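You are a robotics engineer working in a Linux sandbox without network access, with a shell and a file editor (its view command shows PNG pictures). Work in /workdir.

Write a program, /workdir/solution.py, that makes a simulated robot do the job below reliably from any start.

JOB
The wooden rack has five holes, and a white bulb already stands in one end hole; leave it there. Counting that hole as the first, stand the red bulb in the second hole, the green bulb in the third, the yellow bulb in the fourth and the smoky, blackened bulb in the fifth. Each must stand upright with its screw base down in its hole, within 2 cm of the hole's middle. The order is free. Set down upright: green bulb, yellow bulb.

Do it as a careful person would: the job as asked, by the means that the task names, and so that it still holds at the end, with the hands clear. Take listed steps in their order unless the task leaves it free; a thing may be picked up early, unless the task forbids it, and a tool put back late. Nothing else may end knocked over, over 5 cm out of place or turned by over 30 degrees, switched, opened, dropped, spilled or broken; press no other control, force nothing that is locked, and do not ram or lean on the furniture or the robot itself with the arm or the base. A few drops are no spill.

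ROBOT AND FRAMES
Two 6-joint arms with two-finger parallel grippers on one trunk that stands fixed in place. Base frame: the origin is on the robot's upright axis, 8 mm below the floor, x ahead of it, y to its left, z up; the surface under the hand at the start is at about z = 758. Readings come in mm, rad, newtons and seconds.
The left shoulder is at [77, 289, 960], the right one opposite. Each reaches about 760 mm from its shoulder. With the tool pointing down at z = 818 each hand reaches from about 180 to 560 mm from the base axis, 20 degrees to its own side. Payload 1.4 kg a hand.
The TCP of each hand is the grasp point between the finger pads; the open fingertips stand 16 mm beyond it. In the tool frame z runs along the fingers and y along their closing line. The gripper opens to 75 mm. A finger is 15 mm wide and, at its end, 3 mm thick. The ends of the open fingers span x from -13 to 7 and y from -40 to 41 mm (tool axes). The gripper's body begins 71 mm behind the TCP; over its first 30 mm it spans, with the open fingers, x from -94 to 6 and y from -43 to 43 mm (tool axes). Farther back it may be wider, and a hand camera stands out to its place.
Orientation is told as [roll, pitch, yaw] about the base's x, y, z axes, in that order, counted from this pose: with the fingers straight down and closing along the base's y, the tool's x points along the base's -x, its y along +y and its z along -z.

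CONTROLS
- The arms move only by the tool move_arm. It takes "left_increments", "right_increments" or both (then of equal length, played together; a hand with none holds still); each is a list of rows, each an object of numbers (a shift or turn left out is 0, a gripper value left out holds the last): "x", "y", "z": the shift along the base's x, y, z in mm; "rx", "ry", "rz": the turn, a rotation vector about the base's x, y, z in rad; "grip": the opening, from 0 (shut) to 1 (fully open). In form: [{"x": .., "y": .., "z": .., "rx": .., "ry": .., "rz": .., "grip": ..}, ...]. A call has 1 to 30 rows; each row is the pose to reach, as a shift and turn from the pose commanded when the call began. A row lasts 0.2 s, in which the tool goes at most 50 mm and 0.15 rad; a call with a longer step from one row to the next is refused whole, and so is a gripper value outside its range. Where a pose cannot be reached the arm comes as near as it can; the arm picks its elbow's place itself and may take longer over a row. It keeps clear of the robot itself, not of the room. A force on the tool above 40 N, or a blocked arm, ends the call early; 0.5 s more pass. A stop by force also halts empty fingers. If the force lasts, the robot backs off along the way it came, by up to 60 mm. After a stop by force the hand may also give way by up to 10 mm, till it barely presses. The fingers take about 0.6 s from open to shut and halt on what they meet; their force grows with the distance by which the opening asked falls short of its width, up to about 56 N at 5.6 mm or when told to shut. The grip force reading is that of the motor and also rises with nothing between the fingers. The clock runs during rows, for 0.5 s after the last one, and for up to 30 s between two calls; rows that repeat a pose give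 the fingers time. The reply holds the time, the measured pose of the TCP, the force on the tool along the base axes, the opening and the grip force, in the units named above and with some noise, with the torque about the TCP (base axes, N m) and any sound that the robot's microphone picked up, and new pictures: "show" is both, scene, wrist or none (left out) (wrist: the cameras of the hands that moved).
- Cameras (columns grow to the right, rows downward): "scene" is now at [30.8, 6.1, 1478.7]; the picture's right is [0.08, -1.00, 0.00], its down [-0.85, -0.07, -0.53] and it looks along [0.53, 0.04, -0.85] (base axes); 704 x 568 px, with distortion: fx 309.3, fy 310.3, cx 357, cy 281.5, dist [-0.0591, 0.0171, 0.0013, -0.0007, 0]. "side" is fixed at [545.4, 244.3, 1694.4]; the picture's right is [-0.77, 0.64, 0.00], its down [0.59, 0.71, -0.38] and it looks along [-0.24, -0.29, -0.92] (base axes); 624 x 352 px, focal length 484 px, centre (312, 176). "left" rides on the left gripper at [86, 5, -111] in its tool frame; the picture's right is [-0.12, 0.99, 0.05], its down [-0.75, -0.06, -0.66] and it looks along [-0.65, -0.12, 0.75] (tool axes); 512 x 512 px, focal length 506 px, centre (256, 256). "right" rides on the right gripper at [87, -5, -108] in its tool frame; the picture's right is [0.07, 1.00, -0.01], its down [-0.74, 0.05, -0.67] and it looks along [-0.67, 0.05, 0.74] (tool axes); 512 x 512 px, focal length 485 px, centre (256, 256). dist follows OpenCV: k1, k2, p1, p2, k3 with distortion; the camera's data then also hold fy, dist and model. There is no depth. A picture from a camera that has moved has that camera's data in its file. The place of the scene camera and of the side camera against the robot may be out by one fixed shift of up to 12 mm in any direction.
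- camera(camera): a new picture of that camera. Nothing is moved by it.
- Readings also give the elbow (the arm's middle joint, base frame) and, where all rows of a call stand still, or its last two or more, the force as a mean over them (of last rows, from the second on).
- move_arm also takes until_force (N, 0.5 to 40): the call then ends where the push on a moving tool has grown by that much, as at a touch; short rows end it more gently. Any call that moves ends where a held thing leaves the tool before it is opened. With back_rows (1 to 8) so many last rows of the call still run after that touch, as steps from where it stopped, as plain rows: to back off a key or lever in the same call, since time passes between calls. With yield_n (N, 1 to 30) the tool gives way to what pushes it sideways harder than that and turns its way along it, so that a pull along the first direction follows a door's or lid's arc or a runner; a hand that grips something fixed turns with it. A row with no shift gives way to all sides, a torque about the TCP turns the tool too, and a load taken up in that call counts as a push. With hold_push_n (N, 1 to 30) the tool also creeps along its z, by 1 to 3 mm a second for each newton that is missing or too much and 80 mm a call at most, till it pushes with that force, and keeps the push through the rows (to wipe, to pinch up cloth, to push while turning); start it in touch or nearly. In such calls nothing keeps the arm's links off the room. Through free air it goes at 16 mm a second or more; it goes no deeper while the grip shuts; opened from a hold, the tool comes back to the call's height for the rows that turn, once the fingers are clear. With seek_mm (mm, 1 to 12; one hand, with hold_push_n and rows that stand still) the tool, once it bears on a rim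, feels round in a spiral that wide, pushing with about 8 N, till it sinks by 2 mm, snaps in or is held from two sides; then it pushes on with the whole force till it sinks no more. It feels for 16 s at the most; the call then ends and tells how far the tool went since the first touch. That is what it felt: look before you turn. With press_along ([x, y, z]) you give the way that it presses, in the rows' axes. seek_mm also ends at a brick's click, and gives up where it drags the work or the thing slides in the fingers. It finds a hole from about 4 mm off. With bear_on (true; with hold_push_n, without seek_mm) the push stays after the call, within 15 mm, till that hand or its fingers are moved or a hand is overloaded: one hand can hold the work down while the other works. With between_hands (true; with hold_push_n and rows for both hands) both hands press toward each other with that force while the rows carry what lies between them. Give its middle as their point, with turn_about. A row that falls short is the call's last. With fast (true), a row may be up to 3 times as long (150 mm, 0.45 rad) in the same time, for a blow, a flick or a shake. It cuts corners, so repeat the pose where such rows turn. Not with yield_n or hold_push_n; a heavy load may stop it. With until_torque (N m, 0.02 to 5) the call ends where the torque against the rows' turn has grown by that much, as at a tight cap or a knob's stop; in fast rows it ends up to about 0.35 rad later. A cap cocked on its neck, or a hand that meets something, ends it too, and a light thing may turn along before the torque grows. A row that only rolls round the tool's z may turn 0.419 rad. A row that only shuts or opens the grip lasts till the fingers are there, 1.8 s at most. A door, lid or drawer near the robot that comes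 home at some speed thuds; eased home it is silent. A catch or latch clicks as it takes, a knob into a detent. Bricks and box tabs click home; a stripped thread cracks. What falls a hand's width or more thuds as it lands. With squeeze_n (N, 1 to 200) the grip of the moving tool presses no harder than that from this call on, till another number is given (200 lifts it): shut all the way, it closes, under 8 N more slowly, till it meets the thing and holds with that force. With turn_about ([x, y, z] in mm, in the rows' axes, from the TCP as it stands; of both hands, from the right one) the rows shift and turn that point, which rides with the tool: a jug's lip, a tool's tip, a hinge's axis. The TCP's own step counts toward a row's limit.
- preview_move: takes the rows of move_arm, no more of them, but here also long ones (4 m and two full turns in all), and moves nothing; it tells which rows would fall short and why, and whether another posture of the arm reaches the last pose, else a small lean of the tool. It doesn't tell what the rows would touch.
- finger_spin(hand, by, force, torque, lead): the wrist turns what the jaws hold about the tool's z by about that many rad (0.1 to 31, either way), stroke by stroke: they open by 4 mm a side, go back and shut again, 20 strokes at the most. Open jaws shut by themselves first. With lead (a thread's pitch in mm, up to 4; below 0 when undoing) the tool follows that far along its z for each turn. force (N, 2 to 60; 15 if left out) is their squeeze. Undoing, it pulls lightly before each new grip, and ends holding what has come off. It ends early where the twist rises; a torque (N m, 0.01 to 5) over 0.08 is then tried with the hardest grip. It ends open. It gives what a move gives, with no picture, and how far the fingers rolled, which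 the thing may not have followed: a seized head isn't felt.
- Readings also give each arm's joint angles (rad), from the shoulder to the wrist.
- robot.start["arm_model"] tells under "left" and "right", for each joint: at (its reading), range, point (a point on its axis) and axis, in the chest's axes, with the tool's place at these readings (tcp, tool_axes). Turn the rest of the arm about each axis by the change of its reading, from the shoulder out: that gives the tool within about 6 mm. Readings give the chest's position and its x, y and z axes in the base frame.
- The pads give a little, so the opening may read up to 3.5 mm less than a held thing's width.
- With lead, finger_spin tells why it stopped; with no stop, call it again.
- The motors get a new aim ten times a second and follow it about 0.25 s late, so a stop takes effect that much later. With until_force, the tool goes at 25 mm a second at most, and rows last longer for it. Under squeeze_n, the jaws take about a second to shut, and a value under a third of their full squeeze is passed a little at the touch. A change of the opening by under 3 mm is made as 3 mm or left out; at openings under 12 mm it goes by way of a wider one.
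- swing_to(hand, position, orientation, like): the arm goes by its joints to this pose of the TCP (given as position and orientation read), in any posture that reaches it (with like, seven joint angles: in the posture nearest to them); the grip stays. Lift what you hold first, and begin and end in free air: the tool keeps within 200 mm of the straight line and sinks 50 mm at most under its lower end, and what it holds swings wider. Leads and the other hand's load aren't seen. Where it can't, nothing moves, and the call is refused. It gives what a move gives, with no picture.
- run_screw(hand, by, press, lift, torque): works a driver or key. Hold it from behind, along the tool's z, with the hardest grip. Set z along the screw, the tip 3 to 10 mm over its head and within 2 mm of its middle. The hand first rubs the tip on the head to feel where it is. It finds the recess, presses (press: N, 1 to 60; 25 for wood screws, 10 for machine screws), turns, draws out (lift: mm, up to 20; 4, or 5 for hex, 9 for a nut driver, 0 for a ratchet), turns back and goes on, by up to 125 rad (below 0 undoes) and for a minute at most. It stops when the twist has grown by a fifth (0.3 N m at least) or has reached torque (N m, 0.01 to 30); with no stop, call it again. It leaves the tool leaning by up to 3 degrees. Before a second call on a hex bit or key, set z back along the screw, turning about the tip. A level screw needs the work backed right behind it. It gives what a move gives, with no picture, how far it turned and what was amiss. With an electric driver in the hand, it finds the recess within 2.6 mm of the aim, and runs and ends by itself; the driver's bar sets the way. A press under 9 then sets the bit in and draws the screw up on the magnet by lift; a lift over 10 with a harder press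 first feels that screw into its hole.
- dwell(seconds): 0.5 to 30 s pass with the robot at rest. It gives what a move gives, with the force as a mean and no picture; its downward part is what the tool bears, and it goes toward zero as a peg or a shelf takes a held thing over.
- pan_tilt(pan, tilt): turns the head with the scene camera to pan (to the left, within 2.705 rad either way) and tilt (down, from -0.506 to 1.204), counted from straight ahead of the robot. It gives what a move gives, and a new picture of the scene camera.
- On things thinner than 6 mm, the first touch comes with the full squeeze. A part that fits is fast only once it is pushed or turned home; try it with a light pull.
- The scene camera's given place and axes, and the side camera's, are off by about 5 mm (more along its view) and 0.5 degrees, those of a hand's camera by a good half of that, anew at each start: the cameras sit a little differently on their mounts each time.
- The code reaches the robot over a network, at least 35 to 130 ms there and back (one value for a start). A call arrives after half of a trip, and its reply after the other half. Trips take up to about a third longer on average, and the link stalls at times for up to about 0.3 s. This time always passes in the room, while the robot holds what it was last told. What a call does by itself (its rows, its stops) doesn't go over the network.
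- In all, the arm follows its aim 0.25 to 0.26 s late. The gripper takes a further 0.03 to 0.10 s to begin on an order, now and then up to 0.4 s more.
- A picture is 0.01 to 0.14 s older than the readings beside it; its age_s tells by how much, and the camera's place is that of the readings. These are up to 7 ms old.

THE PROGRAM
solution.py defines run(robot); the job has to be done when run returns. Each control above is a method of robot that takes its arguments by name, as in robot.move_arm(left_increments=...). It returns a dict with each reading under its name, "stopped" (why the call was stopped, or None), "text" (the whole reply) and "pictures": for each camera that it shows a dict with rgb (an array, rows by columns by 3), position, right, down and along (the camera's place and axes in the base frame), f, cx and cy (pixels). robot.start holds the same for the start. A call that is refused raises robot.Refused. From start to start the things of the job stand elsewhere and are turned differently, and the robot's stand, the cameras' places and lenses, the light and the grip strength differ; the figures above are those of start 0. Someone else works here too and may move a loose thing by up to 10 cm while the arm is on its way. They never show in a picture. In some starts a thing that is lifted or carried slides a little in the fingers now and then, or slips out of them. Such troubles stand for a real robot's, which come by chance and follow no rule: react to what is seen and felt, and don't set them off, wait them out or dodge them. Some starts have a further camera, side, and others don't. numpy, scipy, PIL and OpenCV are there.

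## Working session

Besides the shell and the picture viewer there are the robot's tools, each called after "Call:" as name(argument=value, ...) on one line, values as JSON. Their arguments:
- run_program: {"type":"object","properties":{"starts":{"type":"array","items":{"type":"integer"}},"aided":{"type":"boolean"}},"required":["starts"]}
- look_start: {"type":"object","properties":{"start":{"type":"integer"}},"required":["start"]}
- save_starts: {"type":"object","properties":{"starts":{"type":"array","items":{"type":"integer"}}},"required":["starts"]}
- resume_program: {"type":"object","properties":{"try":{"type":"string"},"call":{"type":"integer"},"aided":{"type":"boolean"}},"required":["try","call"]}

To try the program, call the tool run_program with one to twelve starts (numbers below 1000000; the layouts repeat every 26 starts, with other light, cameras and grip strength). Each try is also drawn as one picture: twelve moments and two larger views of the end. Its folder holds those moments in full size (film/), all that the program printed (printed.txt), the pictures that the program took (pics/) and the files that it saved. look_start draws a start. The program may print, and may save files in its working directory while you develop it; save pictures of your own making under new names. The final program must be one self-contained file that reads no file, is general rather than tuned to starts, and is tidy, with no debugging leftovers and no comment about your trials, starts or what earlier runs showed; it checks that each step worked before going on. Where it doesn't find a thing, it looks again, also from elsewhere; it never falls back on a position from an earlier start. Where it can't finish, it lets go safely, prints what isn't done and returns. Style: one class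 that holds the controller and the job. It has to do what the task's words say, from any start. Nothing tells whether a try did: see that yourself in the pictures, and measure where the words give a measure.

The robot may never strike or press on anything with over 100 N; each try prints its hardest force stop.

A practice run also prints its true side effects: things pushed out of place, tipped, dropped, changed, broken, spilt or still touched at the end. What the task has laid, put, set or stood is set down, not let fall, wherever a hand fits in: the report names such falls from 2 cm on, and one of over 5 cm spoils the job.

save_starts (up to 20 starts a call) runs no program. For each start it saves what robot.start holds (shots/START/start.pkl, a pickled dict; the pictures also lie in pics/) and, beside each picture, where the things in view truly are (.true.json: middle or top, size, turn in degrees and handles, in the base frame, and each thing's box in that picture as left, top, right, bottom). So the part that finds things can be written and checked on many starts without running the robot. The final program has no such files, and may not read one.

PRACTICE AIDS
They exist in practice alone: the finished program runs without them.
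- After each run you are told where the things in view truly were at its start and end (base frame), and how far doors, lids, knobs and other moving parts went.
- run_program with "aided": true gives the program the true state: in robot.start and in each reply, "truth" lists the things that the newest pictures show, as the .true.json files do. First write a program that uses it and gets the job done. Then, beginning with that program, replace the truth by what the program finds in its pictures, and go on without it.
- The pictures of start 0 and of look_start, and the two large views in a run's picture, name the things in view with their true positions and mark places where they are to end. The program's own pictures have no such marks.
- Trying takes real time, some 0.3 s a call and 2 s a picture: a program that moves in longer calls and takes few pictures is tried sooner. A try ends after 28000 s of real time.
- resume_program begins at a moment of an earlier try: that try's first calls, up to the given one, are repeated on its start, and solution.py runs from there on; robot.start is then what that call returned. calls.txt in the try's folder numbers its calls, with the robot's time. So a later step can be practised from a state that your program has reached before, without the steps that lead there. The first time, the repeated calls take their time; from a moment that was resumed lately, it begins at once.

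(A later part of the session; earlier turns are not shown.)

```bash
cd /workdir; for r in runs/010*; do echo $r; grep -e plan -e Error -e STOP $r/notes.txt | tail -2; grep -e held -e 'rack \[' $r/notes.txt | head -5;  grep RES $r/notes.txt | cut -c1-150; done
```

```text
runs/010_start0
#3 plan red 3.15 left ([ 10.8 -16.2  53.9] [330.  307.5] (1.00 1.00 0.76))
#7 plan red 3.06 left ([ 10.5 -20.9  52.3] [322.5 300. ] (1.00 0.91 0.76))
#11 held [-5.  -1.  -5.4] [  9.5 -20.5  52.7] lean [ 0.8 -0.1] 0.64 ((4.55 0.53) (4.75 0.52))
#14 held [-4.7  0.9 -5. ] [  9.5 -20.9  52.5] lean [ 0.3 -0.4] 0.66 ()
#14 rack [ 1.  -0.8  1.1] [-0.   0.1 -0.2] 0.44
#20 held [-4.7  0.8 -5. ] [  9.6 -20.8  52.5] lean [-0.5  0.3] 0.68 ()
#20 rack [0.8 1.4 0.3] [-0.2  0.1  0.1] 0.48
#18 RES IN  [0. 0.] land [ 0.3 -0.3] end [ -1.7   1.1 -10.3] | [-1.2  0.4  5.4] [ 2.  -2.2  9.2] [ 2.5 -1.9  8.4] 3 [504. -15. 773.]
#24 RES IN  [-0. -0.] land [ 0.4 -0.3] end [ -2.1   0.5 -11.1] | [-2.6  2.1  3.1] [ 1.9 -2.9 10.9] [ 2.  -1.5  6.4] 4 [504. -15. 773.]
#31 RES IN  [-0.  0.] land [-0.7  0.7] end [-1.1  1.6 -8.2] | [-1.4 -0.2  5.9] [ 0.7 -1.1  9.5] [ 1.7 -1.1  4. ] [ 0.6 -0.3  5. ] 3 [504. -15. 773.]
#38 RES IN  [-0.  0.] land [ 1.1 -1. ] end [ -1.7   1.5 -13.4] | [-2.7  0.1  4.5] [ 3.1 -0.9  8.1] [0.3 0.4 5.6] [ 3.4 -2.7  8.9] 4 [504. -15. 773.]
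#45 RES IN  [-1.9 -1.8] land [-1.4 -1.6] end [-1.8 -0.8 -6.4] | [-2.4  0.4  5.8] [ 3.5 -1.8 11.3] [ 2.9 -1.6  6.1] [ 1.  -0.1  1.7] 2 [504. -15. 773.]
#51 RES IN  [-1.7  1.1] land [-1.6  1.1] end [-2.   1.6 -5.8] | [-2.9  1.5  3.8] [ 3.5 -2.9  9.8] [ 1.1 -0.8  4.1] 3 [504. -15. 773.]
#58 RES IN  [ 1.  -2.5] land [-0.1 -0.9] end [-1.9  0.9 -9.2] | [-3.3  1.7  4.5] [ 5.5 -3.9 11.2] [ 1.1 -1.3  2.1] [0.4 0.5 5.6] 4 [504. -15. 773.]
#65 RES IN  [ 0.2 -1.9] land [ 0.3 -1.7] end [-2.5  0.3 -9.3] | [-2.5  1.5  3. ] [ 3.6 -1.7 12.7] [ 2.4 -2.7  6.6] [ 1.  -0.4  3.3] 3 [504. -15. 773.]
#72 RES IN  [-1.7  0.4] land [-1.7 -0.5] end [-1.6  0.9 -6.7] | [-1.4  1.   6.1] [ 1.7 -1.6  8.4] [ 2.  -2.   8.1] [ 0.8 -1.5  2.6] 3 [504. -15. 773.]
#79 RES out [2.1 1.9] land [2.  1.9] end [3.6 1.8 0.7] | [-1.2  0.2  6.8] [ 1.4 -0.7  6.7] [ 1.2 -1.3  6.8] [ 1.7 -1.3  7. ] 2 [504. -15. 773.]
#86 RES out [-2.1  1.5] land [-1.4  1.8] end [-1.9  1.7 -0.5] | [-3.4  0.3  3.2] [ 4.2 -1.1 13. ] [ 2.5 -1.1  7.4] [ 2.1 -0.8  5.4] 3 [504. -15. 773.]
#93 RES out [ 1.7 -0.3] land [1.9 0.2] end [ 3.3 -0.8  0.9] | [-0.3  1.   6.4] [ 1.2 -2.4  9.9] [ 1.3 -1.1  6.9] [ 1.5 -0.4  4.4] 2 [504. -15. 773.]
#100 RES out [ 0.6 -1.9] land [ 2.1 -1.6] end [ 2.7 -2.3  0.5] | [-3.5  1.   4.7] [ 4.7 -1.5 11. ] [ 2.2 -1.7  4.2] [ 2.8 -0.7  5.3] 2 [504. -15. 773.
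#105 RES IN  [2.1 1.3] land [2. 1.] end [ -1.    1.8 -12.1] | [-1.3  1.5  4.8] [ 3.  -2.4 11.8] 4 [504. -15. 773.]
#112 RES IN  [-0.2  0.1] land [0.  0.1] end [-0.5  0.8 -5. ] | [-1.9  1.5  5.8] [ 3.4 -1.1 11.6] [ 1.3 -2.2  4.8] [ 0.6 -0.3  1.6] 3 [504. -15. 773.]
#119 RES IN  [-0.7  1. ] land [-1.4  0.4] end [-1.1  2.6 -9.3] | [-3.3  0.7  3. ] [ 3.  -1.4 11.1] [ 2.6 -0.9  6.2] [ 0.9 -1.7  6.1] 3 [504. -15. 773.
#126 RES out [1.9 2.4] land [2.4 2.9] end [4.  1.7 0.6] | [-0.7  0.2 10. ] [ 2.  -0.4  4.9] [ 0.8 -1.1  5.1] [ 1.8 -0.4  4.7] 2 [504. -15. 773.]
#133 RES out [-0.3  1.6] land [0.5 1.7] end [ 0.9  2.2 -0.3] | [-2.5 -0.2  4.4] [4.3 0.2 9.9] [-0.1 -1.2  6.6] [ 1.8 -0.6  3.9] 3 [504. -15. 773.]
#140 RES IN  [1.  1.5] land [0.8 1.7] end [-1.   1.9 -9.8] | [-1.4  0.5  5.5] [ 2.4 -0.7  8.9] [-0.5 -0.4  3. ] [ 1.8 -1.2  7.8] 4 [504. -15. 773.]
#147 RES IN  [-0.9  0. ] land [0.8 0.1] end [-1.7  1.5 -8.7] | [-2.1 -1.   6.3] [2.2 0.6 8.2] [1.7 0.  5.2] [ 3.5 -1.3  6.8] 3 [504. -15. 773.]
runs/010_start11
    raise RuntimeError(f"the {arm.hand} hand's views of the rack disagree")
RuntimeError: the right hand's views of the rack disagree
runs/010_start2
#3 plan smoky 3.54 right ([29.5 -0.  49.1] [337.5 352.5] (1.00 1.00 1.00))
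#7 plan smoky 3.54 right ([29.5 -0.  49.1] [337.5 352.5] (1.00 1.00 1.00))
#11 held [-2.9  0.  -4. ] [27.4 -0.2 50.3] lean [ 2.  -1.2] 0.40 ((1.31 0.39) (4.91 0.36))
#14 held [-3.1  2.9 -4.3] [26.9 -2.2 50.6] lean [ 2.4 -2.6] 0.54 ((1.90 0.39) (5.90 0.40) (9.65 0.36))
#14 rack [ 4.4  1.2 -0.6] [ 0.1  0.1 -0.2] 0.63
#21 held [-3.   2.9 -4.4] [26.9 -2.2 50.6] lean [-0.7 -0.2] 0.58 ((9.23 0.37) (3.01 0.43) (5.44 0.39))
#21 rack [-0.6 -0.9  0.1] [0.  0.1 0.2] 0.67
#19 RES IN  [-0. -0.] land [-0.1  0.4] end [-1.6 -0.7 -8.7] | [-2.5 -1.   6.8] [3.  1.1 7.7] [1.7 1.4 4.9] [1.6 1.3 5.6] 5 [512.  49. 764.]
#26 RES IN  [-0.  0.] land [-0.6  0.7] end [-1.7 -0.7 -8.6] | [-2.9 -1.5  4.4] [3.3 1.9 9.1] [3.1 0.8 7.2] [1.4 1.7 6.5] 5 [512.  49. 764.]
#31 RES IN  [ 0. -0.] land [ 0.5 -0.1] end [-2.  -0.7 -8.4] | [-2.6 -1.7  6.3] [2.  0.6 5. ] 5 [512.  49. 764.]
#36 RES out [0. 0.] land [0.3 0.2] end [-1.4  1.4 -2.8] | [-2.9 -2.3  3.1] [ 3.5  1.9 10.8] 8 [511.  49. 764.]
#43 RES out [-1.   0.6] land [-0.9  1.1] end [-1.2  1.  -0.9] | [-2.3 -2.1  3.3] [ 3.4  2.5 11.1] [0.5 0.9 6.1] [2.  1.5 6.2] 5 [511.  49. 764.]
#50 RES IN  [-0.3 -0.6] land [-0.6  0. ] end [-1.4 -1.  -9.5] | [-2.3 -1.3  4.7] [ 3.7  0.9 10.3] [1.3 1.9 6.5] [1.7 1.7 6.5] 5 [511.  49. 764.]
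#55 RES IN  [-1.4  0.3] land [-1.5  0.5] end [-1.7  0.8 -8.9] | [-3.  -1.8  5.6] [2.2 1.5 7.7] 5 [511.  49. 764.]
#60 RES out [-1.1  0.2] land [-1.2  0.6] end [-1.5 -0.1 -1.5] | [-2.7 -1.3  4.8] [2.4 1.7 8.2] 5 [511.  49. 764.]
#67 RES IN  [-2.2  0. ] land [-1.9  0.4] end [ -1.7   0.2 -11.4] | [-3.4 -1.6  3.4] [3.8 1.4 9.4] [1.2 1.  7. ] [2.8 1.7 8.3] 5 [511.  49. 764.]
#73 RES IN  [-0.  -1.8] land [ 0.1 -1.6] end [-1.2 -2.4 -8.9] | [-2.4 -0.4  4.8] [3.1 0.9 9.5] [1.9 1.1 5.8] 5 [511.  49. 764.]
#78 RES out [-2.2  1.1] land [-1.8  1.3] end [-1.3  0.9 -0.9] | [-1.5 -0.4  7.4] [2.8 1.6 8. ] 5 [511.  49. 764.]
#83 RES out [1.9 1.6] land [2.2 1.3] end [2.6 2.1 0.7] | [-1.1 -0.5  8.2] [1.9 0.5 5.3] 4 [511.  49. 764.]
#89 RES IN  [-0.  -0.5] land [ 0.1 -0.2] end [-0.9 -0.9 -9.9] | [-3.  -2.5  5. ] [3.7 2.4 9.4] [1.7 1.1 5. ] 5 [510.  49. 764.]
#95 RES IN  [1.  0.4] land [1.  0.4] end [-0.9 -0.4 -6.9] | [-2.9 -1.9  5.2] [3.7 2.7 7.7] [1.4 0.8 4.9] 5 [510.  49. 764.]
#102 RES IN  [-0.3 -0.3] land [0.4 0.1] end [ -1.5  -0.5 -10.9] | [-3.8 -1.3  4.2] [3.9 1.8 9.2] [2.4 0.2 7.2] [2.8 1.5 6.8] 5 [510.  49. 764.]
#109 RES IN  [ 0.4 -2.5] land [ 0.8 -1.4] end [-0.7 -2.1 -7.3] | [-2.8 -1.8  4.8] [ 4.4  1.7 11.8] [1.3 1.  6.3] [1.8 1.8 4.9] 5 [510.  49. 764.]
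#115 RES out [0.4 2.4] land [-0.   2.4] end [0.6 2.7 0.3] | [-1.5 -0.5  8.2] [1.  1.3 4.8] [0.8 0.7 3.9] 5 [510.  49. 764.]
#122 RES out [-2.1  1.7] land [-4.1  2.2] end [-2.6  2.9  0.1] | [-2.8 -1.9  5.5] [ 3.9  2.  10.3] [3.1 1.7 7.4] [-0.9  1.1  3.3] 5 [510.  49. 764.]
#128 RES out [-1.4 -0.6] land [-1.5 -0.4] end [-0.9 -1.3 -0.7] | [-3.1 -1.7  5. ] [3.4 1.5 7.4] [1.6 1.2 5.9] 5 [510.  49. 764.]
#133 RES out [-1.6  2.1] land [-1.8  2.5] end [-0.3  2.6  0.2] | [-2.6 -2.4  5.9] [1.6 1.4 6. ] 5 [510.  49. 764.]
runs/010_start6
#2 plan red 2.80 left ([ 27.9 -18.6  46.5] [315. 300.] (1.00 0.75 0.80))
#6 plan red 3.04 left ([ 24.1 -19.3  48.3] [315. 300.] (1.00 0.84 0.86))
#10 held [-3.8 -0.2 -4.1] [ 22.6 -19.   49.1] lean [ 1.4 -0.7] 0.56 ((2.52 0.49) (3.63 0.47))
#13 held [-3.3  2.5 -3.9] [ 22.2 -20.3  48.7] lean [-0.1 -2.1] 0.58 ((3.59 0.47) (2.47 0.51))
#13 rack [2.7 0.1 1. ] [ 0.1 -0.3  0. ] 0.92
#20 held [-3.6  2.5 -3.9] [ 23.  -20.3  48.4] lean [-1.   0.9] 0.61 ()
#20 rack [ 4.  -0.7  1.8] [-0.1 -0.1  0. ] 0.86
#18 RES out [0. 0.] land [0.8 0.1] end [ 2.3 -0.7 -1.6] | [-0.5 -0.6 10.4] [-0.8 -0.3  0.3] [0.8 0.1 5.9] [ 2.9 -1.2  8.2] 4 [592. -51. 757.]
#25 RES IN  [0. 0.] land [ 0.3 -0. ] end [-0.9  0.4 -8.3] | [-4.2  1.6  2.1] [ 2.3 -1.2  5.9] [ 2.8 -2.   6. ] [ 2.3 -1.3  8. ] 4 [593. -51. 758.]
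#32 RES IN  [0. 0.] land [ 0.8 -0.6] end [ -1.4   0.9 -10.8] | [-4.6  0.5 -1.4] [ 5.4 -1.9 17.3] [-0.3  0.5  3.4] [ 2.8 -1.9  8.3] 5 [593. -51. 758.]
#39 RES out [ 0. -0.] land [0.2 0.4] end [-0.4  0.2 -3.3] | [-4.9  0.4 -2.9] [ 3.6 -1.1 12.8] [ 4.3 -2.3 14.7] [-0.   0.5 -1.1] 4 [594. -50. 758.]
#45 RES IN  [-0.9  1.4] land [-0.7  1.3] end [-0.8  1.5 -3.9] | [-5.4  1.6 -2.1] [ 5.9 -3.2 18.3] [ 1.2 -0.6  3.5] 4 [593. -50. 758.]
#52 RES out [1.5 1.4] land [1.2 2.5] end [ 2.9  2.3 -3.1] | [-1.6 -0.   4. ] [ 0.6 -0.3  8. ] [ 1.8 -3.   7. ] [0.5 0.7 3. ] 4 [594. -50. 758.]
#59 RES IN  [-2.5  1.9] land [-2.8  1.9] end [-2.   0.1 -4.5] | [-3.5  1.4  0.8] [ 3.5 -2.4 12.2] [ 0.9 -0.4  6.1] [ 1.3 -1.1  6.7] 4 [594. -50. 758.]
#66 RES out [1.5 0.5] land [1.7 0.6] end [ 4.1 -0.1 -3.1] | [-3.8  1.   2. ] [ 2.7 -1.   9.1] [1.5 0.1 5. ] [ 2.4 -1.2  8.8] 4 [595. -50. 758.]
#72 RES out [2.5 0.9] land [2.4 1.4] end [ 5.2 -0.8 -2.8] | [-4.4  2.6  0.3] [ 3.7 -2.2 10.6] [ 2.3 -1.   9.5] 4 [595. -51. 757.]
#78 RES IN  [-0.   2.1] land [-0.1  2.1] end [-0.4  2.2 -3.9] | [-4.   2.1 -0.6] [ 4.5 -2.8 15.2] [ 1.1 -0.7  4.9] 4 [595. -51. 758.]
#83 RES IN  [ 2.  -1.6] land [ 1.6 -1.8] end [ -0.5  -0.  -14.9] | [-3.1  1.6  0.3] [ 3.9 -2.9 17.4] 5 [595. -51. 758.]
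#88 RES out [1.3 0.8] land [1.3 1.1] end [ 2.2  0.4 -3.2] | [-3.3  1.2  1.7] [ 2.2 -1.   8.6] 4 [595. -51. 758.]
#94 RES IN  [-0.7  1. ] land [-0.7  1. ] end [ 0.1  0.5 -3.7] | [-2.8  1.6  3. ] [ 2.1 -2.1  8.6] [ 1.9 -1.2  7.7] 4 [595. -51. 758.]
#100 RES out [ 2.1 -0.4] land [ 1.8 -0.7] end [ 2.5 -1.3 -2.9] | [-1.7  1.5  5.9] [ 1.6 -2.3  6.8] [ 1.1 -1.2  5.6] 3 [595. -51. 758.]
#107 RES IN  [-1.3  1.1] land [-1.6 -0.1] end [-1.9  0.1 -8.8] | [-1.4 -0.2  7.5] [ 1.4 -0.3  4.4] [0.4 0.7 2.7] [ 2.3 -2.7  9.8] 4 [595. -51. 758.]
#114 RES IN  [ 0.1 -1.1] land [ 0.3 -0.6] end [ 0.1 -1.  -7. ] | [-3.4  1.4  2.5] [ 4.3 -2.8 13.4] [ 0.7 -0.1  1.3] [ 2.3 -0.8  7.9] 5 [595. -51. 758.
#121 RES IN  [-1.1 -0.3] land [-1.4 -1.5] end [ -2.1  -0.4 -13.5] | [-3.6  1.   1.6] [ 4.3 -0.9  9.6] [ 0.7 -0.5  4.9] [ 3.2 -3.4 14. ] 5 [595. -51. 7
#128 RES out [-2.5 -2.2] land [-2.4 -2.6] end [-2.4 -3.3 -3.2] | [-3.4  0.7  1.3] [ 4.1 -1.9 12.5] [1.6 0.1 6.1] [ 1.8 -1.5  7. ] 4 [595. -50. 757.]
#135 RES out [0.8 2.5] land [0.7 4. ] end [ 2.   3.3 -2.8] | [-1.5  0.2  4.5] [ 1.3 -1.4  8.9] [ 1.8 -1.9  7.5] [1.3 0.6 5.5] 3 [595. -50. 758.]
#142 RES out [-2.3 -0.7] land [-2.2 -0.8] end [-1.3 -1.  -2.9] | [-4.2  1.5  1.2] [ 5.5 -2.3 12.7] [ 1.3 -0.5  6. ] [ 1.1 -0.7  3.8] 4 [595. -50. 758.
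```

```bash
cd /workdir && ls dev dev/src runs && cat dev/src/a_const.py dev/src/b_geo.py
```

```text
dev:
ba.py
cal.pkl
chk.py
dbg.py
fitj.py
fitk.py
fitk2.py
head.py
head2.py
jf.py
kin.py
lay.py
lib.py
m0.png
m1.png
mont.py
obs.pkl
p075.png
p076.png
prof.py
src
t_bulb.py
t_cal.py
t_cal2.py
t_crop.py
t_head.py
t_held.py
t_plan.py
t_smoky.py
t_stiff.py
x1.py
x2.py
x3.py

dev/src:
a_const.py
b_geo.py
c_arm.py
d_job.py

runs:
002_start0
002_start11
003_start12
004_start0
004_start12
005_start0
006_start0
007_start11
007_start27
007_start28
007_start29
007_start30
007_start31
007_start32
007_start33
008_start0
008_start2
009_start0
009_start2
009_start6
010_start0
010_start11
010_start2
010_start6
"""Stand four loose bulbs in their holes of the rack.

Lengths are in mm and angles in rad, in the base frame. The head camera finds
the things. Each arm then calibrates itself on the rack's holes, and its hand
camera guides every grip and every insertion by fitting outlines to edges.
"""
import itertools
from types import SimpleNamespace as Record

import cv2
import numpy as np
from scipy.optimize import least_squares
from scipy.spatial.transform import Rotation

# The job: holes are counted from 0, which holds the white bulb.
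HOLE_OF = {"red": 1, "green": 2, "yellow": 3, "smoky": 4}
HUES = {"red": (0, 20), "green": (140, 35), "yellow": (48, 16)}  # degrees

# A bulb, measured along its axis from the globe's centre.
GLOBE = 29.4
NECK = np.array([[18, 24.0], [21, 22.6], [24, 21.0], [27, 19.4], [30, 18.0],
                 [33, 16.9], [36, 16.0], [39, 15.1], [42, 14.3], [46, 13.5]])
SCREW = 12.9
COLLAR, LAST_THREAD, FOOT = 49.5, 66.8, 74.5
LYING_DIP = 0.22
BALLS = np.array([[0, GLOBE], [25, 20], [45, 15], [62, 16]])  # that enclose it

# The rack. Its frame lies in the middle of its top, x towards the last hole.
RACK_LENGTH, RACK_WIDTH, RACK_HEIGHT = 340.0, 70.0, 30.0
HOLE_RADIUS, HOLE_DEPTH, HOLE_PITCH = 14.5, 22.0, 68.0
HOLES = np.outer(np.arange(-2, 3), [HOLE_PITCH, 0, 0])
SEAT = FOOT - HOLE_DEPTH

# The robot and the part of the bench that is searched.
SIDE = {"left": 1, "right": -1}
UP = np.array([0.0, 0.0, 1.0])
TOOL_DOWN = np.diag([-1.0, 1.0, -1.0])
OPEN = 75.0
BENCH_X, BENCH_Y, BENCH_Z = (210, 760), (-560, 560), 755.0
JOINT_ERROR = np.radians([1.2, 1.5, 0, 1.8, 4, 2.5, 3])
JOINT_STICTION = np.array([9, 22, 0, -24, 14, 10, 12]) * 1e-3
# Cross-sections of a finger: z, least x, most x, thickness (tool axes).
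FINGER = np.array([[-65, -62, 12, 24], [-33, -40, 8, 14], [-14, -24, 6, 8],
                   [9, -5, 7, 4], [16, 0, 7, 3]], float)



# How the job is done.
GRIP = np.array([-3.0, 0.0, -5.0])  # where the globe's centre is held (tool axes)
SQUEEZE = 30.0
STANDOFF = 55.0  # along the tool, before a grip and after a release
TRAVEL_HEIGHT = 185.0  # of an empty hand over the bench
CARRY_HEIGHT = RACK_HEIGHT + FOOT + 22  # of a carried globe over the bench
PARKED = np.array([250.0, 470.0, 1020.0])
def unit(v):
    return v / np.maximum(np.linalg.norm(v, axis=-1, keepdims=True), 1e-9)


def norm(v):
    return np.linalg.norm(v, axis=-1)


def dot(a, b):
    return np.sum(a * b, axis=-1, keepdims=True)


def turn(vectors):
    """Rotation matrices for any array of rotation vectors."""
    matrices = Rotation.from_rotvec(np.reshape(vectors, (-1, 3))).as_matrix()
    return matrices.reshape(np.shape(vectors) + (3,))


def turn_between(start, end):
    return Rotation.from_matrix(end @ start.T).as_rotvec()


def level(angle):
    """Horizontal unit vectors at these bearings."""
    angle = np.asarray(angle, float)
    return np.stack([np.cos(angle), np.sin(angle), 0 * angle], axis=-1)


def grid(*axes):
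    return np.stack(np.meshgrid(*axes, indexing="ij"), -1).reshape(-1, len(axes))


def best_apart(points, scores, spacing, count):
    """Indices of the best scores whose points keep a spacing from each other."""
    scores, found = np.array(scores, float), []
    while len(found) < count and np.isfinite(scores.max()):
        found.append(int(scores.argmax()))
        scores[norm(points - points[found[-1]]) < spacing] = -np.inf
    return found


def finger_points(gap, side, heights):
    """Corners and mid-points of a finger's cross-sections, in the tool frame."""
    points = []
    for z in heights:
        low, high, thick = (np.interp(z, FINGER[:, 0], FINGER[:, i]) for i in (1, 2, 3))
        points += [[x, side * (gap / 2 + y), z]
                   for x in (low, (low + high) / 2, high) for y in (0, thick)]
    return np.array(points)


# Pictures ------------------------------------------------------------------

def make_view(picture):
    """A picture with its camera's data, in brightness and two colour contrasts."""
    rgb = np.asarray(picture["rgb"], np.float32)
    red, green, blue = cv2.split(rgb)
    tone = cv2.merge([cv2.GaussianBlur(0.3 * red + 0.59 * green + 0.11 * blue, (0, 0), 0.7),
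                      cv2.GaussianBlur(1.2 * (red - green), (0, 0), 1.0),
                      cv2.GaussianBlur(1.2 * ((red + green) / 2 - blue), (0, 0), 1.0)])
    return Record(
        rgb=rgb, tone=tone, clear=np.ones(rgb.shape[:2], np.float32), fields={},
        eye=np.array(picture["position"], float),
        axes=np.column_stack([picture["right"], picture["down"], picture["along"]]),
        focal=np.array([picture["f"], picture.get("fy", picture["f"])]),
        middle=np.array([picture["cx"], picture["cy"]]) - 0.5, dist=picture.get("dist"))


def distortion(view, xy):
    if view.dist is None:
        return 0.0
    k1, k2, p1, p2, k3 = view.dist
    r2, tangential = dot(xy, xy), np.array([p2, p1])
    return xy * (r2 * (k1 + r2 * (k2 + r2 * k3)) + 2 * dot(xy, tangential)) + r2 * tangential


def project(view, points):
    local = (points - view.eye) @ view.axes
    xy = np.clip(local[..., :2] / np.maximum(local[..., 2:], 1.0), -5, 5)
    return (xy + distortion(view, xy)) * view.focal + view.middle


def rays(view, pixels):
    seen = xy = (np.asarray(pixels, float) - view.middle) / view.focal
    for _ in range(6):
        xy = seen - distortion(view, xy)
    return unit(np.concatenate([xy, np.ones_like(xy[..., :1])], -1) @ view.axes.T)


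def at_height(view, directions, z):
    """Where lines of sight meet a horizontal plane."""
    return view.eye + directions * (z - view.eye[2]) / directions[..., 2:]


def sample(image, pixels):
    """Interpolated values of an image at any array of pixels; 0 outside it."""
    flat = np.asarray(pixels, np.float32).reshape(-1, 2)
    padded = np.pad(flat, ((0, -len(flat) % 1024), (0, 0))).reshape(-1, 1024, 2)
    values = cv2.remap(image, padded, None, cv2.INTER_LINEAR)
    values = values.reshape(-1, *image.shape[2:])[:len(flat)]
    return values.reshape(np.shape(pixels)[:-1] + image.shape[2:])


def hide(view, points, margin):
    """The view with the convex hull of these points left out."""
    hull = cv2.convexHull(np.round(project(view, points)).astype(np.int32))
    clear = view.clear.copy()
    cv2.fillConvexPoly(clear, hull, 0)
    cv2.polylines(clear, [hull], True, 0, 2 * margin + 1)
    return Record(**{**vars(view), "clear": clear})


def edge_field(view, blur):
    """Edge directions as doubled angles; an edge that stands out has a length near 1."""
    if blur not in view.fields:
        tone = cv2.GaussianBlur(view.tone, (0, 0), blur)
        gx, gy = cv2.Sobel(tone, -1, 1, 0, scale=1 / 8), cv2.Sobel(tone, -1, 0, 1, scale=1 / 8)
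        xx, yy, xy = (gx * gx).sum(2), (gy * gy).sum(2), (gx * gy).sum(2)
        strength = (0.55 * (xx + yy) + 2 * cv2.GaussianBlur(xx + yy, (0, 0), 3 * blur + 2)
                    + 2 * np.percentile(xx + yy, 30) + 0.1)
        view.fields[blur] = cv2.merge([(xx - yy) / strength, 2 * xy / strength])
    return view.fields[blur]


def colour_mask(view, name):
    hue, saturation, value = cv2.split(
        cv2.cvtColor(cv2.GaussianBlur(view.rgb, (0, 0), 0.8) / 255, cv2.COLOR_RGB2HSV))
    if name == "white":
        return ((saturation < 0.3) & (value > 0.5)).astype(np.float32)
    middle, width = HUES[name]
    near = np.abs((hue - middle + 180) % 360 - 180) < width
    return (near & (saturation > (0.35 if name == "green" else 0.55))
            & (value > 0.15)).astype(np.float32)


# Outlines ------------------------------------------------------------------
# An outline holds points on a thing's edges, their tangents, whether each is
# seen and the part that it belongs to. Leading axes count candidate poses.

def joined(**parts):
    shapes = [points.shape for points, _, _ in parts.values()]
    return Record(
        points=np.concatenate([p[0] for p in parts.values()], -2),
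        tangents=np.concatenate([np.broadcast_to(p[1], s)
                                 for p, s in zip(parts.values(), shapes)], -2),
        seen=np.concatenate([np.broadcast_to(p[2], s[:-1] + (1,))[..., 0]
                             for p, s in zip(parts.values(), shapes)], -1),
        part=np.repeat(list(parts), [s[-2] for s in shapes]))


def globe_rim(eye, centre, count):
    """Points and tangents of a globe's silhouette."""
    centre = centre[..., None, :]
    towards = unit(eye - centre)
    sine = GLOBE / norm(eye - centre)[..., None]
    first = unit(np.cross(towards, [0.6, 0.8, 0.0]))
    angle = np.linspace(0, 2 * np.pi, count, endpoint=False)[:, None]
    out = np.cos(angle) * first + np.sin(angle) * np.cross(towards, first)
    return (centre + GLOBE * (sine * towards + np.sqrt(np.abs(1 - sine ** 2)) * out),
            np.cross(towards, out))


def globe_outline(eye, centre, count=28):
    return joined(globe=(*globe_rim(eye, centre, count), True))


def bulb_outline(eye, centre, axis, clear_glass, count=64):
    """The outline of a bulb; axis points from the globe's centre to the foot."""
    rim, rim_tangents = globe_rim(eye, centre, count)
    centre, axis = centre[..., None, :], np.broadcast_to(axis, centre.shape)[..., None, :]
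    along = dot(eye - centre, axis)
    near = unit(eye - centre - along * axis + 1e-6)
    across, side = np.maximum(dot(eye - centre, near), 1e-3), np.cross(axis, near)

    def surface(height, radius, angle):
        out = np.cos(angle) * near + np.sin(angle) * side
        points = centre + height * axis + radius * out
        beside_globe = norm(np.cross(unit(points - eye), centre - eye))[..., None] > GLOBE + 1
        return points, out, beside_globe

    def flanks(height, radius, slope, through_glass):
        height, radius, slope = (np.tile(v + 0 * height, 2)[:, None]
                                 for v in (height, radius, slope))
        cosine = (radius + slope * (along - height)) / across
        sign = np.repeat([1, -1], len(height) // 2)[:, None]
        points, out, free = surface(height, radius, sign * np.arccos(np.clip(cosine, -1, 1)))
        return (points, unit(np.cross(out - slope * axis, eye - points)),
                (np.abs(cosine) < 0.9) & (free | through_glass))

    def ring(height, spread, number):
        points, out, free = surface(height, SCREW, np.linspace(-spread, spread, number)[:, None])
        return points, np.cross(axis, out), (free | clear_glass) & (along < height)

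    return joined(
        globe=(rim, rim_tangents, dot(rim - centre, axis) < 13),
        neck=flanks(NECK[:, 0], NECK[:, 1], np.gradient(NECK[:, 1], NECK[:, 0]), False),
        screw=flanks(np.linspace(COLLAR + 3, LAST_THREAD - 1, count // 10), SCREW, 0, clear_glass),
        end=ring(LAST_THREAD, 1.3, count // 4),
        collar=ring(COLLAR, 3.0, count // 2) if clear_glass else ring(COLLAR, 1.1, count // 5))


def rack_outline(eye, centre, axes, holes, count=32):
    """The rims of these holes and the edges of the rack's top."""
    angle = np.tile(np.linspace(0, 2 * np.pi, count, endpoint=False), len(holes))
    rims = np.repeat(HOLES[list(holes)], count, 0) + HOLE_RADIUS * level(angle)
    sides = grid(np.linspace(-0.48, 0.48, count) * RACK_LENGTH,
                 [-RACK_WIDTH / 2, RACK_WIDTH / 2], [0])
    ends = grid([-RACK_LENGTH / 2, RACK_LENGTH / 2],
                np.linspace(-0.4, 0.4, count // 3) * RACK_WIDTH, [0])
    to_base = np.swapaxes(axes, -1, -2)

    def placed(points, tangents):
        return centre[..., None, :] + points @ to_base, np.atleast_2d(tangents) @ to_base, True

    return joined(hole=placed(rims, level(angle + np.pi / 2)),
                  side=placed(sides, [1.0, 0, 0]), end=placed(ends, [0, 1.0, 0]))


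def in_picture(view, outline):
    """An outline's pixels, their normals and which of them can be seen."""
    pixels = project(view, outline.points)
    along = unit(project(view, outline.points + 0.1 * outline.tangents) - pixels)
    inside = ((pixels > 4) & (pixels < np.array(view.clear.shape[::-1]) - 5)).all(-1)
    return (pixels, np.stack([-along[..., 1], along[..., 0]], -1),
            outline.seen & inside & (sample(view.clear, pixels) > 0.99))


def agreement(view, outline, blur):
    """For each point, how well an edge runs along the outline, and if it is seen."""
    pixels, normals, seen = in_picture(view, outline)
    field = sample(edge_field(view, blur), pixels)
    nx, ny = normals[..., 0], normals[..., 1]
    return (field[..., 0] * (nx * nx - ny * ny) + field[..., 1] * 2 * nx * ny) * seen, seen


def match(view, outline, blur=0.8, parts=None):
    """How well a picture shows an outline: near 1 if fully, near 0 by chance."""
    values, seen = agreement(view, outline, blur)
    used = np.isin(outline.part, parts or outline.part)
    return values[..., used].sum(-1) / np.maximum(seen[..., used].sum(-1), 0.35 * used.sum() + 1)


def nearest_edges(view, pixels, normals, reach, dark_inside):
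    """The offset of the likeliest edge along each normal, and a weight for it."""
    steps = np.arange(-reach - 1, reach + 1.01, 0.5)
    along = np.stack([normals[:, 1], -normals[:, 0]], -1)
    spots = (pixels[:, None, None] + steps[:, None, None] * normals[:, None, None]
             + np.arange(-1.5, 2)[:, None] * along[:, None, None])
    spots = np.clip(spots, 0, np.array(view.clear.shape[::-1]) - 1)
    profile = sample(view.tone, spots).mean(2)
    slope = profile[:, 2:] - profile[:, :-2]
    strength = np.where(dark_inside[:, None], np.maximum(slope[..., 0], 0), norm(slope))
    before, here, after = strength[:, :-2], strength[:, 1:-1], strength[:, 2:]
    peaks = here * ((here >= before) & (here > after))
    best = (np.sqrt(peaks) * np.exp(-(steps[2:-2] / reach) ** 2)).argmax(1)
    before, here, after, peak = (v[np.arange(len(best)), best]
                                 for v in (before, here, after, peaks))
    fine = 0.25 * (after - before) / np.maximum(2 * here - before - after, 1e-3)
    return steps[2:-2][best] + np.clip(fine, -0.25, 0.25), peak ** 2 / (peak ** 2 + 9)


def reaches_at(view, point, lengths):
    """Search ranges in pixels for these lengths at a point."""
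    return np.maximum(np.round(np.array(lengths) * view.focal[0] / norm(point - view.eye)), 2)


def blur_at(view, point, length):
    return max(round(length * view.focal[0] / norm(point - view.eye), 1), 0.8)


def fit_outline(view, outline_at, spreads, reaches):
    """Parameters that lay an outline on the edges; each has a prior of 0 +- spread."""
    spreads = np.asarray(spreads, float)
    x, probes = np.zeros(len(spreads)), np.vstack([0 * spreads, 0.01 * np.diag(spreads)])
    for reach in reaches:
        outline = outline_at(x * spreads + probes)
        pixels, normals, seen = in_picture(view, outline)
        if seen[0].sum() < 8:
            break
        pixels, normals, part = pixels[:, seen[0]], normals[0, seen[0]], outline.part[seen[0]]
        offsets, weights = nearest_edges(view, pixels[0], normals, reach, part == "hole")
        slopes = ((pixels[1:] - pixels[0]) * normals).sum(-1).T / 0.01
        step = 0 * x
        for scale in (1.0, 0.6, 0.4, 0.3, 0.25):
            robust = weights / (1 + ((offsets - slopes @ step) / (scale * reach)) ** 2) ** 2
            step = np.linalg.solve((slopes.T * robust) @ slopes + np.eye(len(x)),
                                   (slopes.T * robust) @ offsets - x)
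        x = x + step
    return x * spreads


def fit_globe(view, centre):
    """The centre of the globe that lies near this one."""
    return centre + fit_outline(view, lambda x: globe_outline(view.eye, centre + x, 64),
                                [5, 5, 5], reaches_at(view, centre, [3.5, 2, 1]))


def fit_bulb(view, name, centre, axes):
    """The bulb with this globe and about one of these axes, laid on its edges."""
    def outline(centres, directions):
        return bulb_outline(view.eye, centres, directions, name == "smoky")

    def pose(x):
        return centre + x[..., :3], unit(axis + np.cross(x[..., 3:], axis))

    values, _ = agreement(view, outline(centre + 0 * axes, axes), blur_at(view, centre, 0.7))
    axis = axes[values.sum(-1).argmax()]
    centre, axis = pose(fit_outline(view, lambda x: outline(*pose(x)), [3, 3, 3] + [0.05] * 3,
                                    reaches_at(view, centre, [2, 1.3, 0.8, 0.8])))
    return Record(name=name, centre=centre, axis=axis, match=match(view, outline(centre, axis)))


def fit_rack(view, rack, holes, spreads, reaches):
    """The rack moved onto its edges, with its match."""
    def pose(x):
        return rack.centre + x[..., :3], turn(x[..., 3:]) @ rack.axes

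    def outline_at(x):
        return rack_outline(view.eye, *pose(x), holes)

    x = fit_outline(view, outline_at, spreads, reaches)
    centre, axes = pose(x)
    return Record(centre=centre, axes=axes, match=match(view, outline_at(x)))


def hole_tops(rack):
    return rack.centre + HOLES @ rack.axes.T


# Finding things ------------------------------------------------------------

def disc(view, centres, radii, count=12):
    """Pixels on rings of these radii (mm) round points."""
    rings = np.multiply.outer(radii, level(np.arange(count) * 2 * np.pi / count)[:, :2])
    scale = view.focal[0] / ((centres - view.eye) @ view.axes[:, 2])
    return project(view, centres)[..., None, :] + scale[..., None, None] * rings.reshape(-1, 2)


def smokiness(view, inside, around):
    """How much discs look like smoky glass: evenly grey, with a patch of soot."""
    glass, ground = sample(view.tone, inside), sample(view.tone, around)
    light = np.median(ground[..., 0], 1) + 10
    tint = np.median(glass[..., 1:], 1)
    soot = 1 - np.percentile(glass[..., 0], 4, 1) / (np.percentile(ground[..., 0], 20, 1) + 1)
    greyer = (np.percentile(ground[..., 2], 30, 1) - tint[:, 1]) / light
    mottled = norm(glass[..., 1:] - tint[:, None]).mean(1) / light
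    contrast = np.abs(np.log((np.percentile(glass[..., 0], 70, 1) + 10) / light))
    global FE; FE = soot, greyer, mottled, contrast, norm(tint) / light
    return (np.clip(2 * soot - 0.3, -0.3, 0.7) + np.clip(2.5 * greyer, 0, 0.4) - 3 * np.maximum(mottled - 0.05, 0)
            - np.clip(contrast - 0.3, 0, 0.3) - np.maximum(norm(tint) / light - 0.2, 0))


def find_globes(view, spots):
    """For each loose bulb, the spots that look like its globe, the likeliest first."""
    roundness = match(view, globe_outline(view.eye, spots), blur_at(view, spots.mean(0), 1.1))
    roundest = np.argsort(roundness)[-4000:]
    roundest = roundest[best_apart(spots[roundest], roundness[roundest], 9, 400)]
    spots, roundness = spots[roundest], roundness[roundest]
    inside, around = disc(view, spots, [6, 12, 18, 24]), disc(view, spots, [37, 42])

    def share(mask, pixels):
        return (sample(mask * view.clear, pixels).mean(1)
                / np.maximum(sample(view.clear, pixels).mean(1), 0.4))

    scores, coloured = {}, 0
    for name in HUES:
        mask = colour_mask(view, name)
        filled = share(mask, inside)
        coloured = coloured + filled
        scores[name] = np.where(filled > 0.5, roundness + filled - share(mask, around), 0)
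    # From close by, the rim of the smoky glass tells more than its shade.
    far = np.minimum(0.55 * norm(spots - view.eye) / view.focal[0], 1)
    scores["smoky"] = 1.5 * roundness + far * smokiness(view, inside, around) + 0.6 * (1 - far) - coloured
    global SC; SC = [(spots[i], scores["smoky"][i], roundness[i], *[f[i] for f in FE]) for i in best_apart(spots, scores["smoky"], 35, 3)]
    return {name: [spots[i] for i in best_apart(spots, score, 20, 5) if score[i] > 0.5]
            for name, score in scores.items()}


def find_dark_spots(view, height):
    """Places at this height that look like an empty hole."""
    spots = grid(np.arange(*BENCH_X, 2.0), np.arange(*BENCH_Y, 2.0), [height])
    light = np.ascontiguousarray(view.tone[..., 0])
    ring = level(np.arange(8) * np.pi / 4)
    inner = sample(light, project(view, spots[:, None] + 0.6 * HOLE_RADIUS * ring))
    outer = sample(light, project(view, spots[:, None] + 1.35 * HOLE_RADIUS * ring))
    contrast = (outer.min(1) - inner.max(1)) / (outer.mean(1) + 10)
    return [spots[i] for i in best_apart(spots, contrast, 25, 10) if contrast[i] > 0.1]


def find_rack(view, bench, globes, height_spread):
    """The rack, from pairs of holes or seated globes; None if it is not seen."""
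    marks = find_dark_spots(view, bench + RACK_HEIGHT)
    marks += [at_height(view, globes[name][0] - view.eye, bench + RACK_HEIGHT + SEAT) - SEAT * UP
              for name in HUES if globes[name]]
    white, best, best_score = colour_mask(view, "white"), None, 1.3
    for first, second in itertools.permutations(marks, 2):
        steps = int(round(norm(second - first) / HOLE_PITCH))
        if not 1 <= steps <= 3 or abs(norm(second - first) / steps - HOLE_PITCH) > 6:
            continue
        along = unit(second - first)
        for index in range(1, 5 - steps):
            rack = Record(centre=(first + second) / 2 - along * (index + steps / 2 - 2) * HOLE_PITCH,
                          axes=np.column_stack([along, np.cross(UP, along), UP]))
            whiteness = sample(white, disc(view, hole_tops(rack)[0] + SEAT * UP, [8, 18])).mean()
            if whiteness < 0.3:
                continue
            empty = [i for i in range(1, 5) if match(
                view, rack_outline(view.eye, rack.centre, rack.axes, [i]), parts=["hole"]) > 0.4]
            rack = fit_rack(view, rack, empty, [15, 15, height_spread, 1e-3, 1e-3, 0.05], (3, 2, 2))
            filled = match(view, globe_outline(view.eye, hole_tops(rack) + SEAT * UP), 1.2)
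            filled[empty] = 1
            score = rack.match + filled.mean() + 0.3 * whiteness
            if score > best_score:
                best, best_score = rack, score
    return best
```

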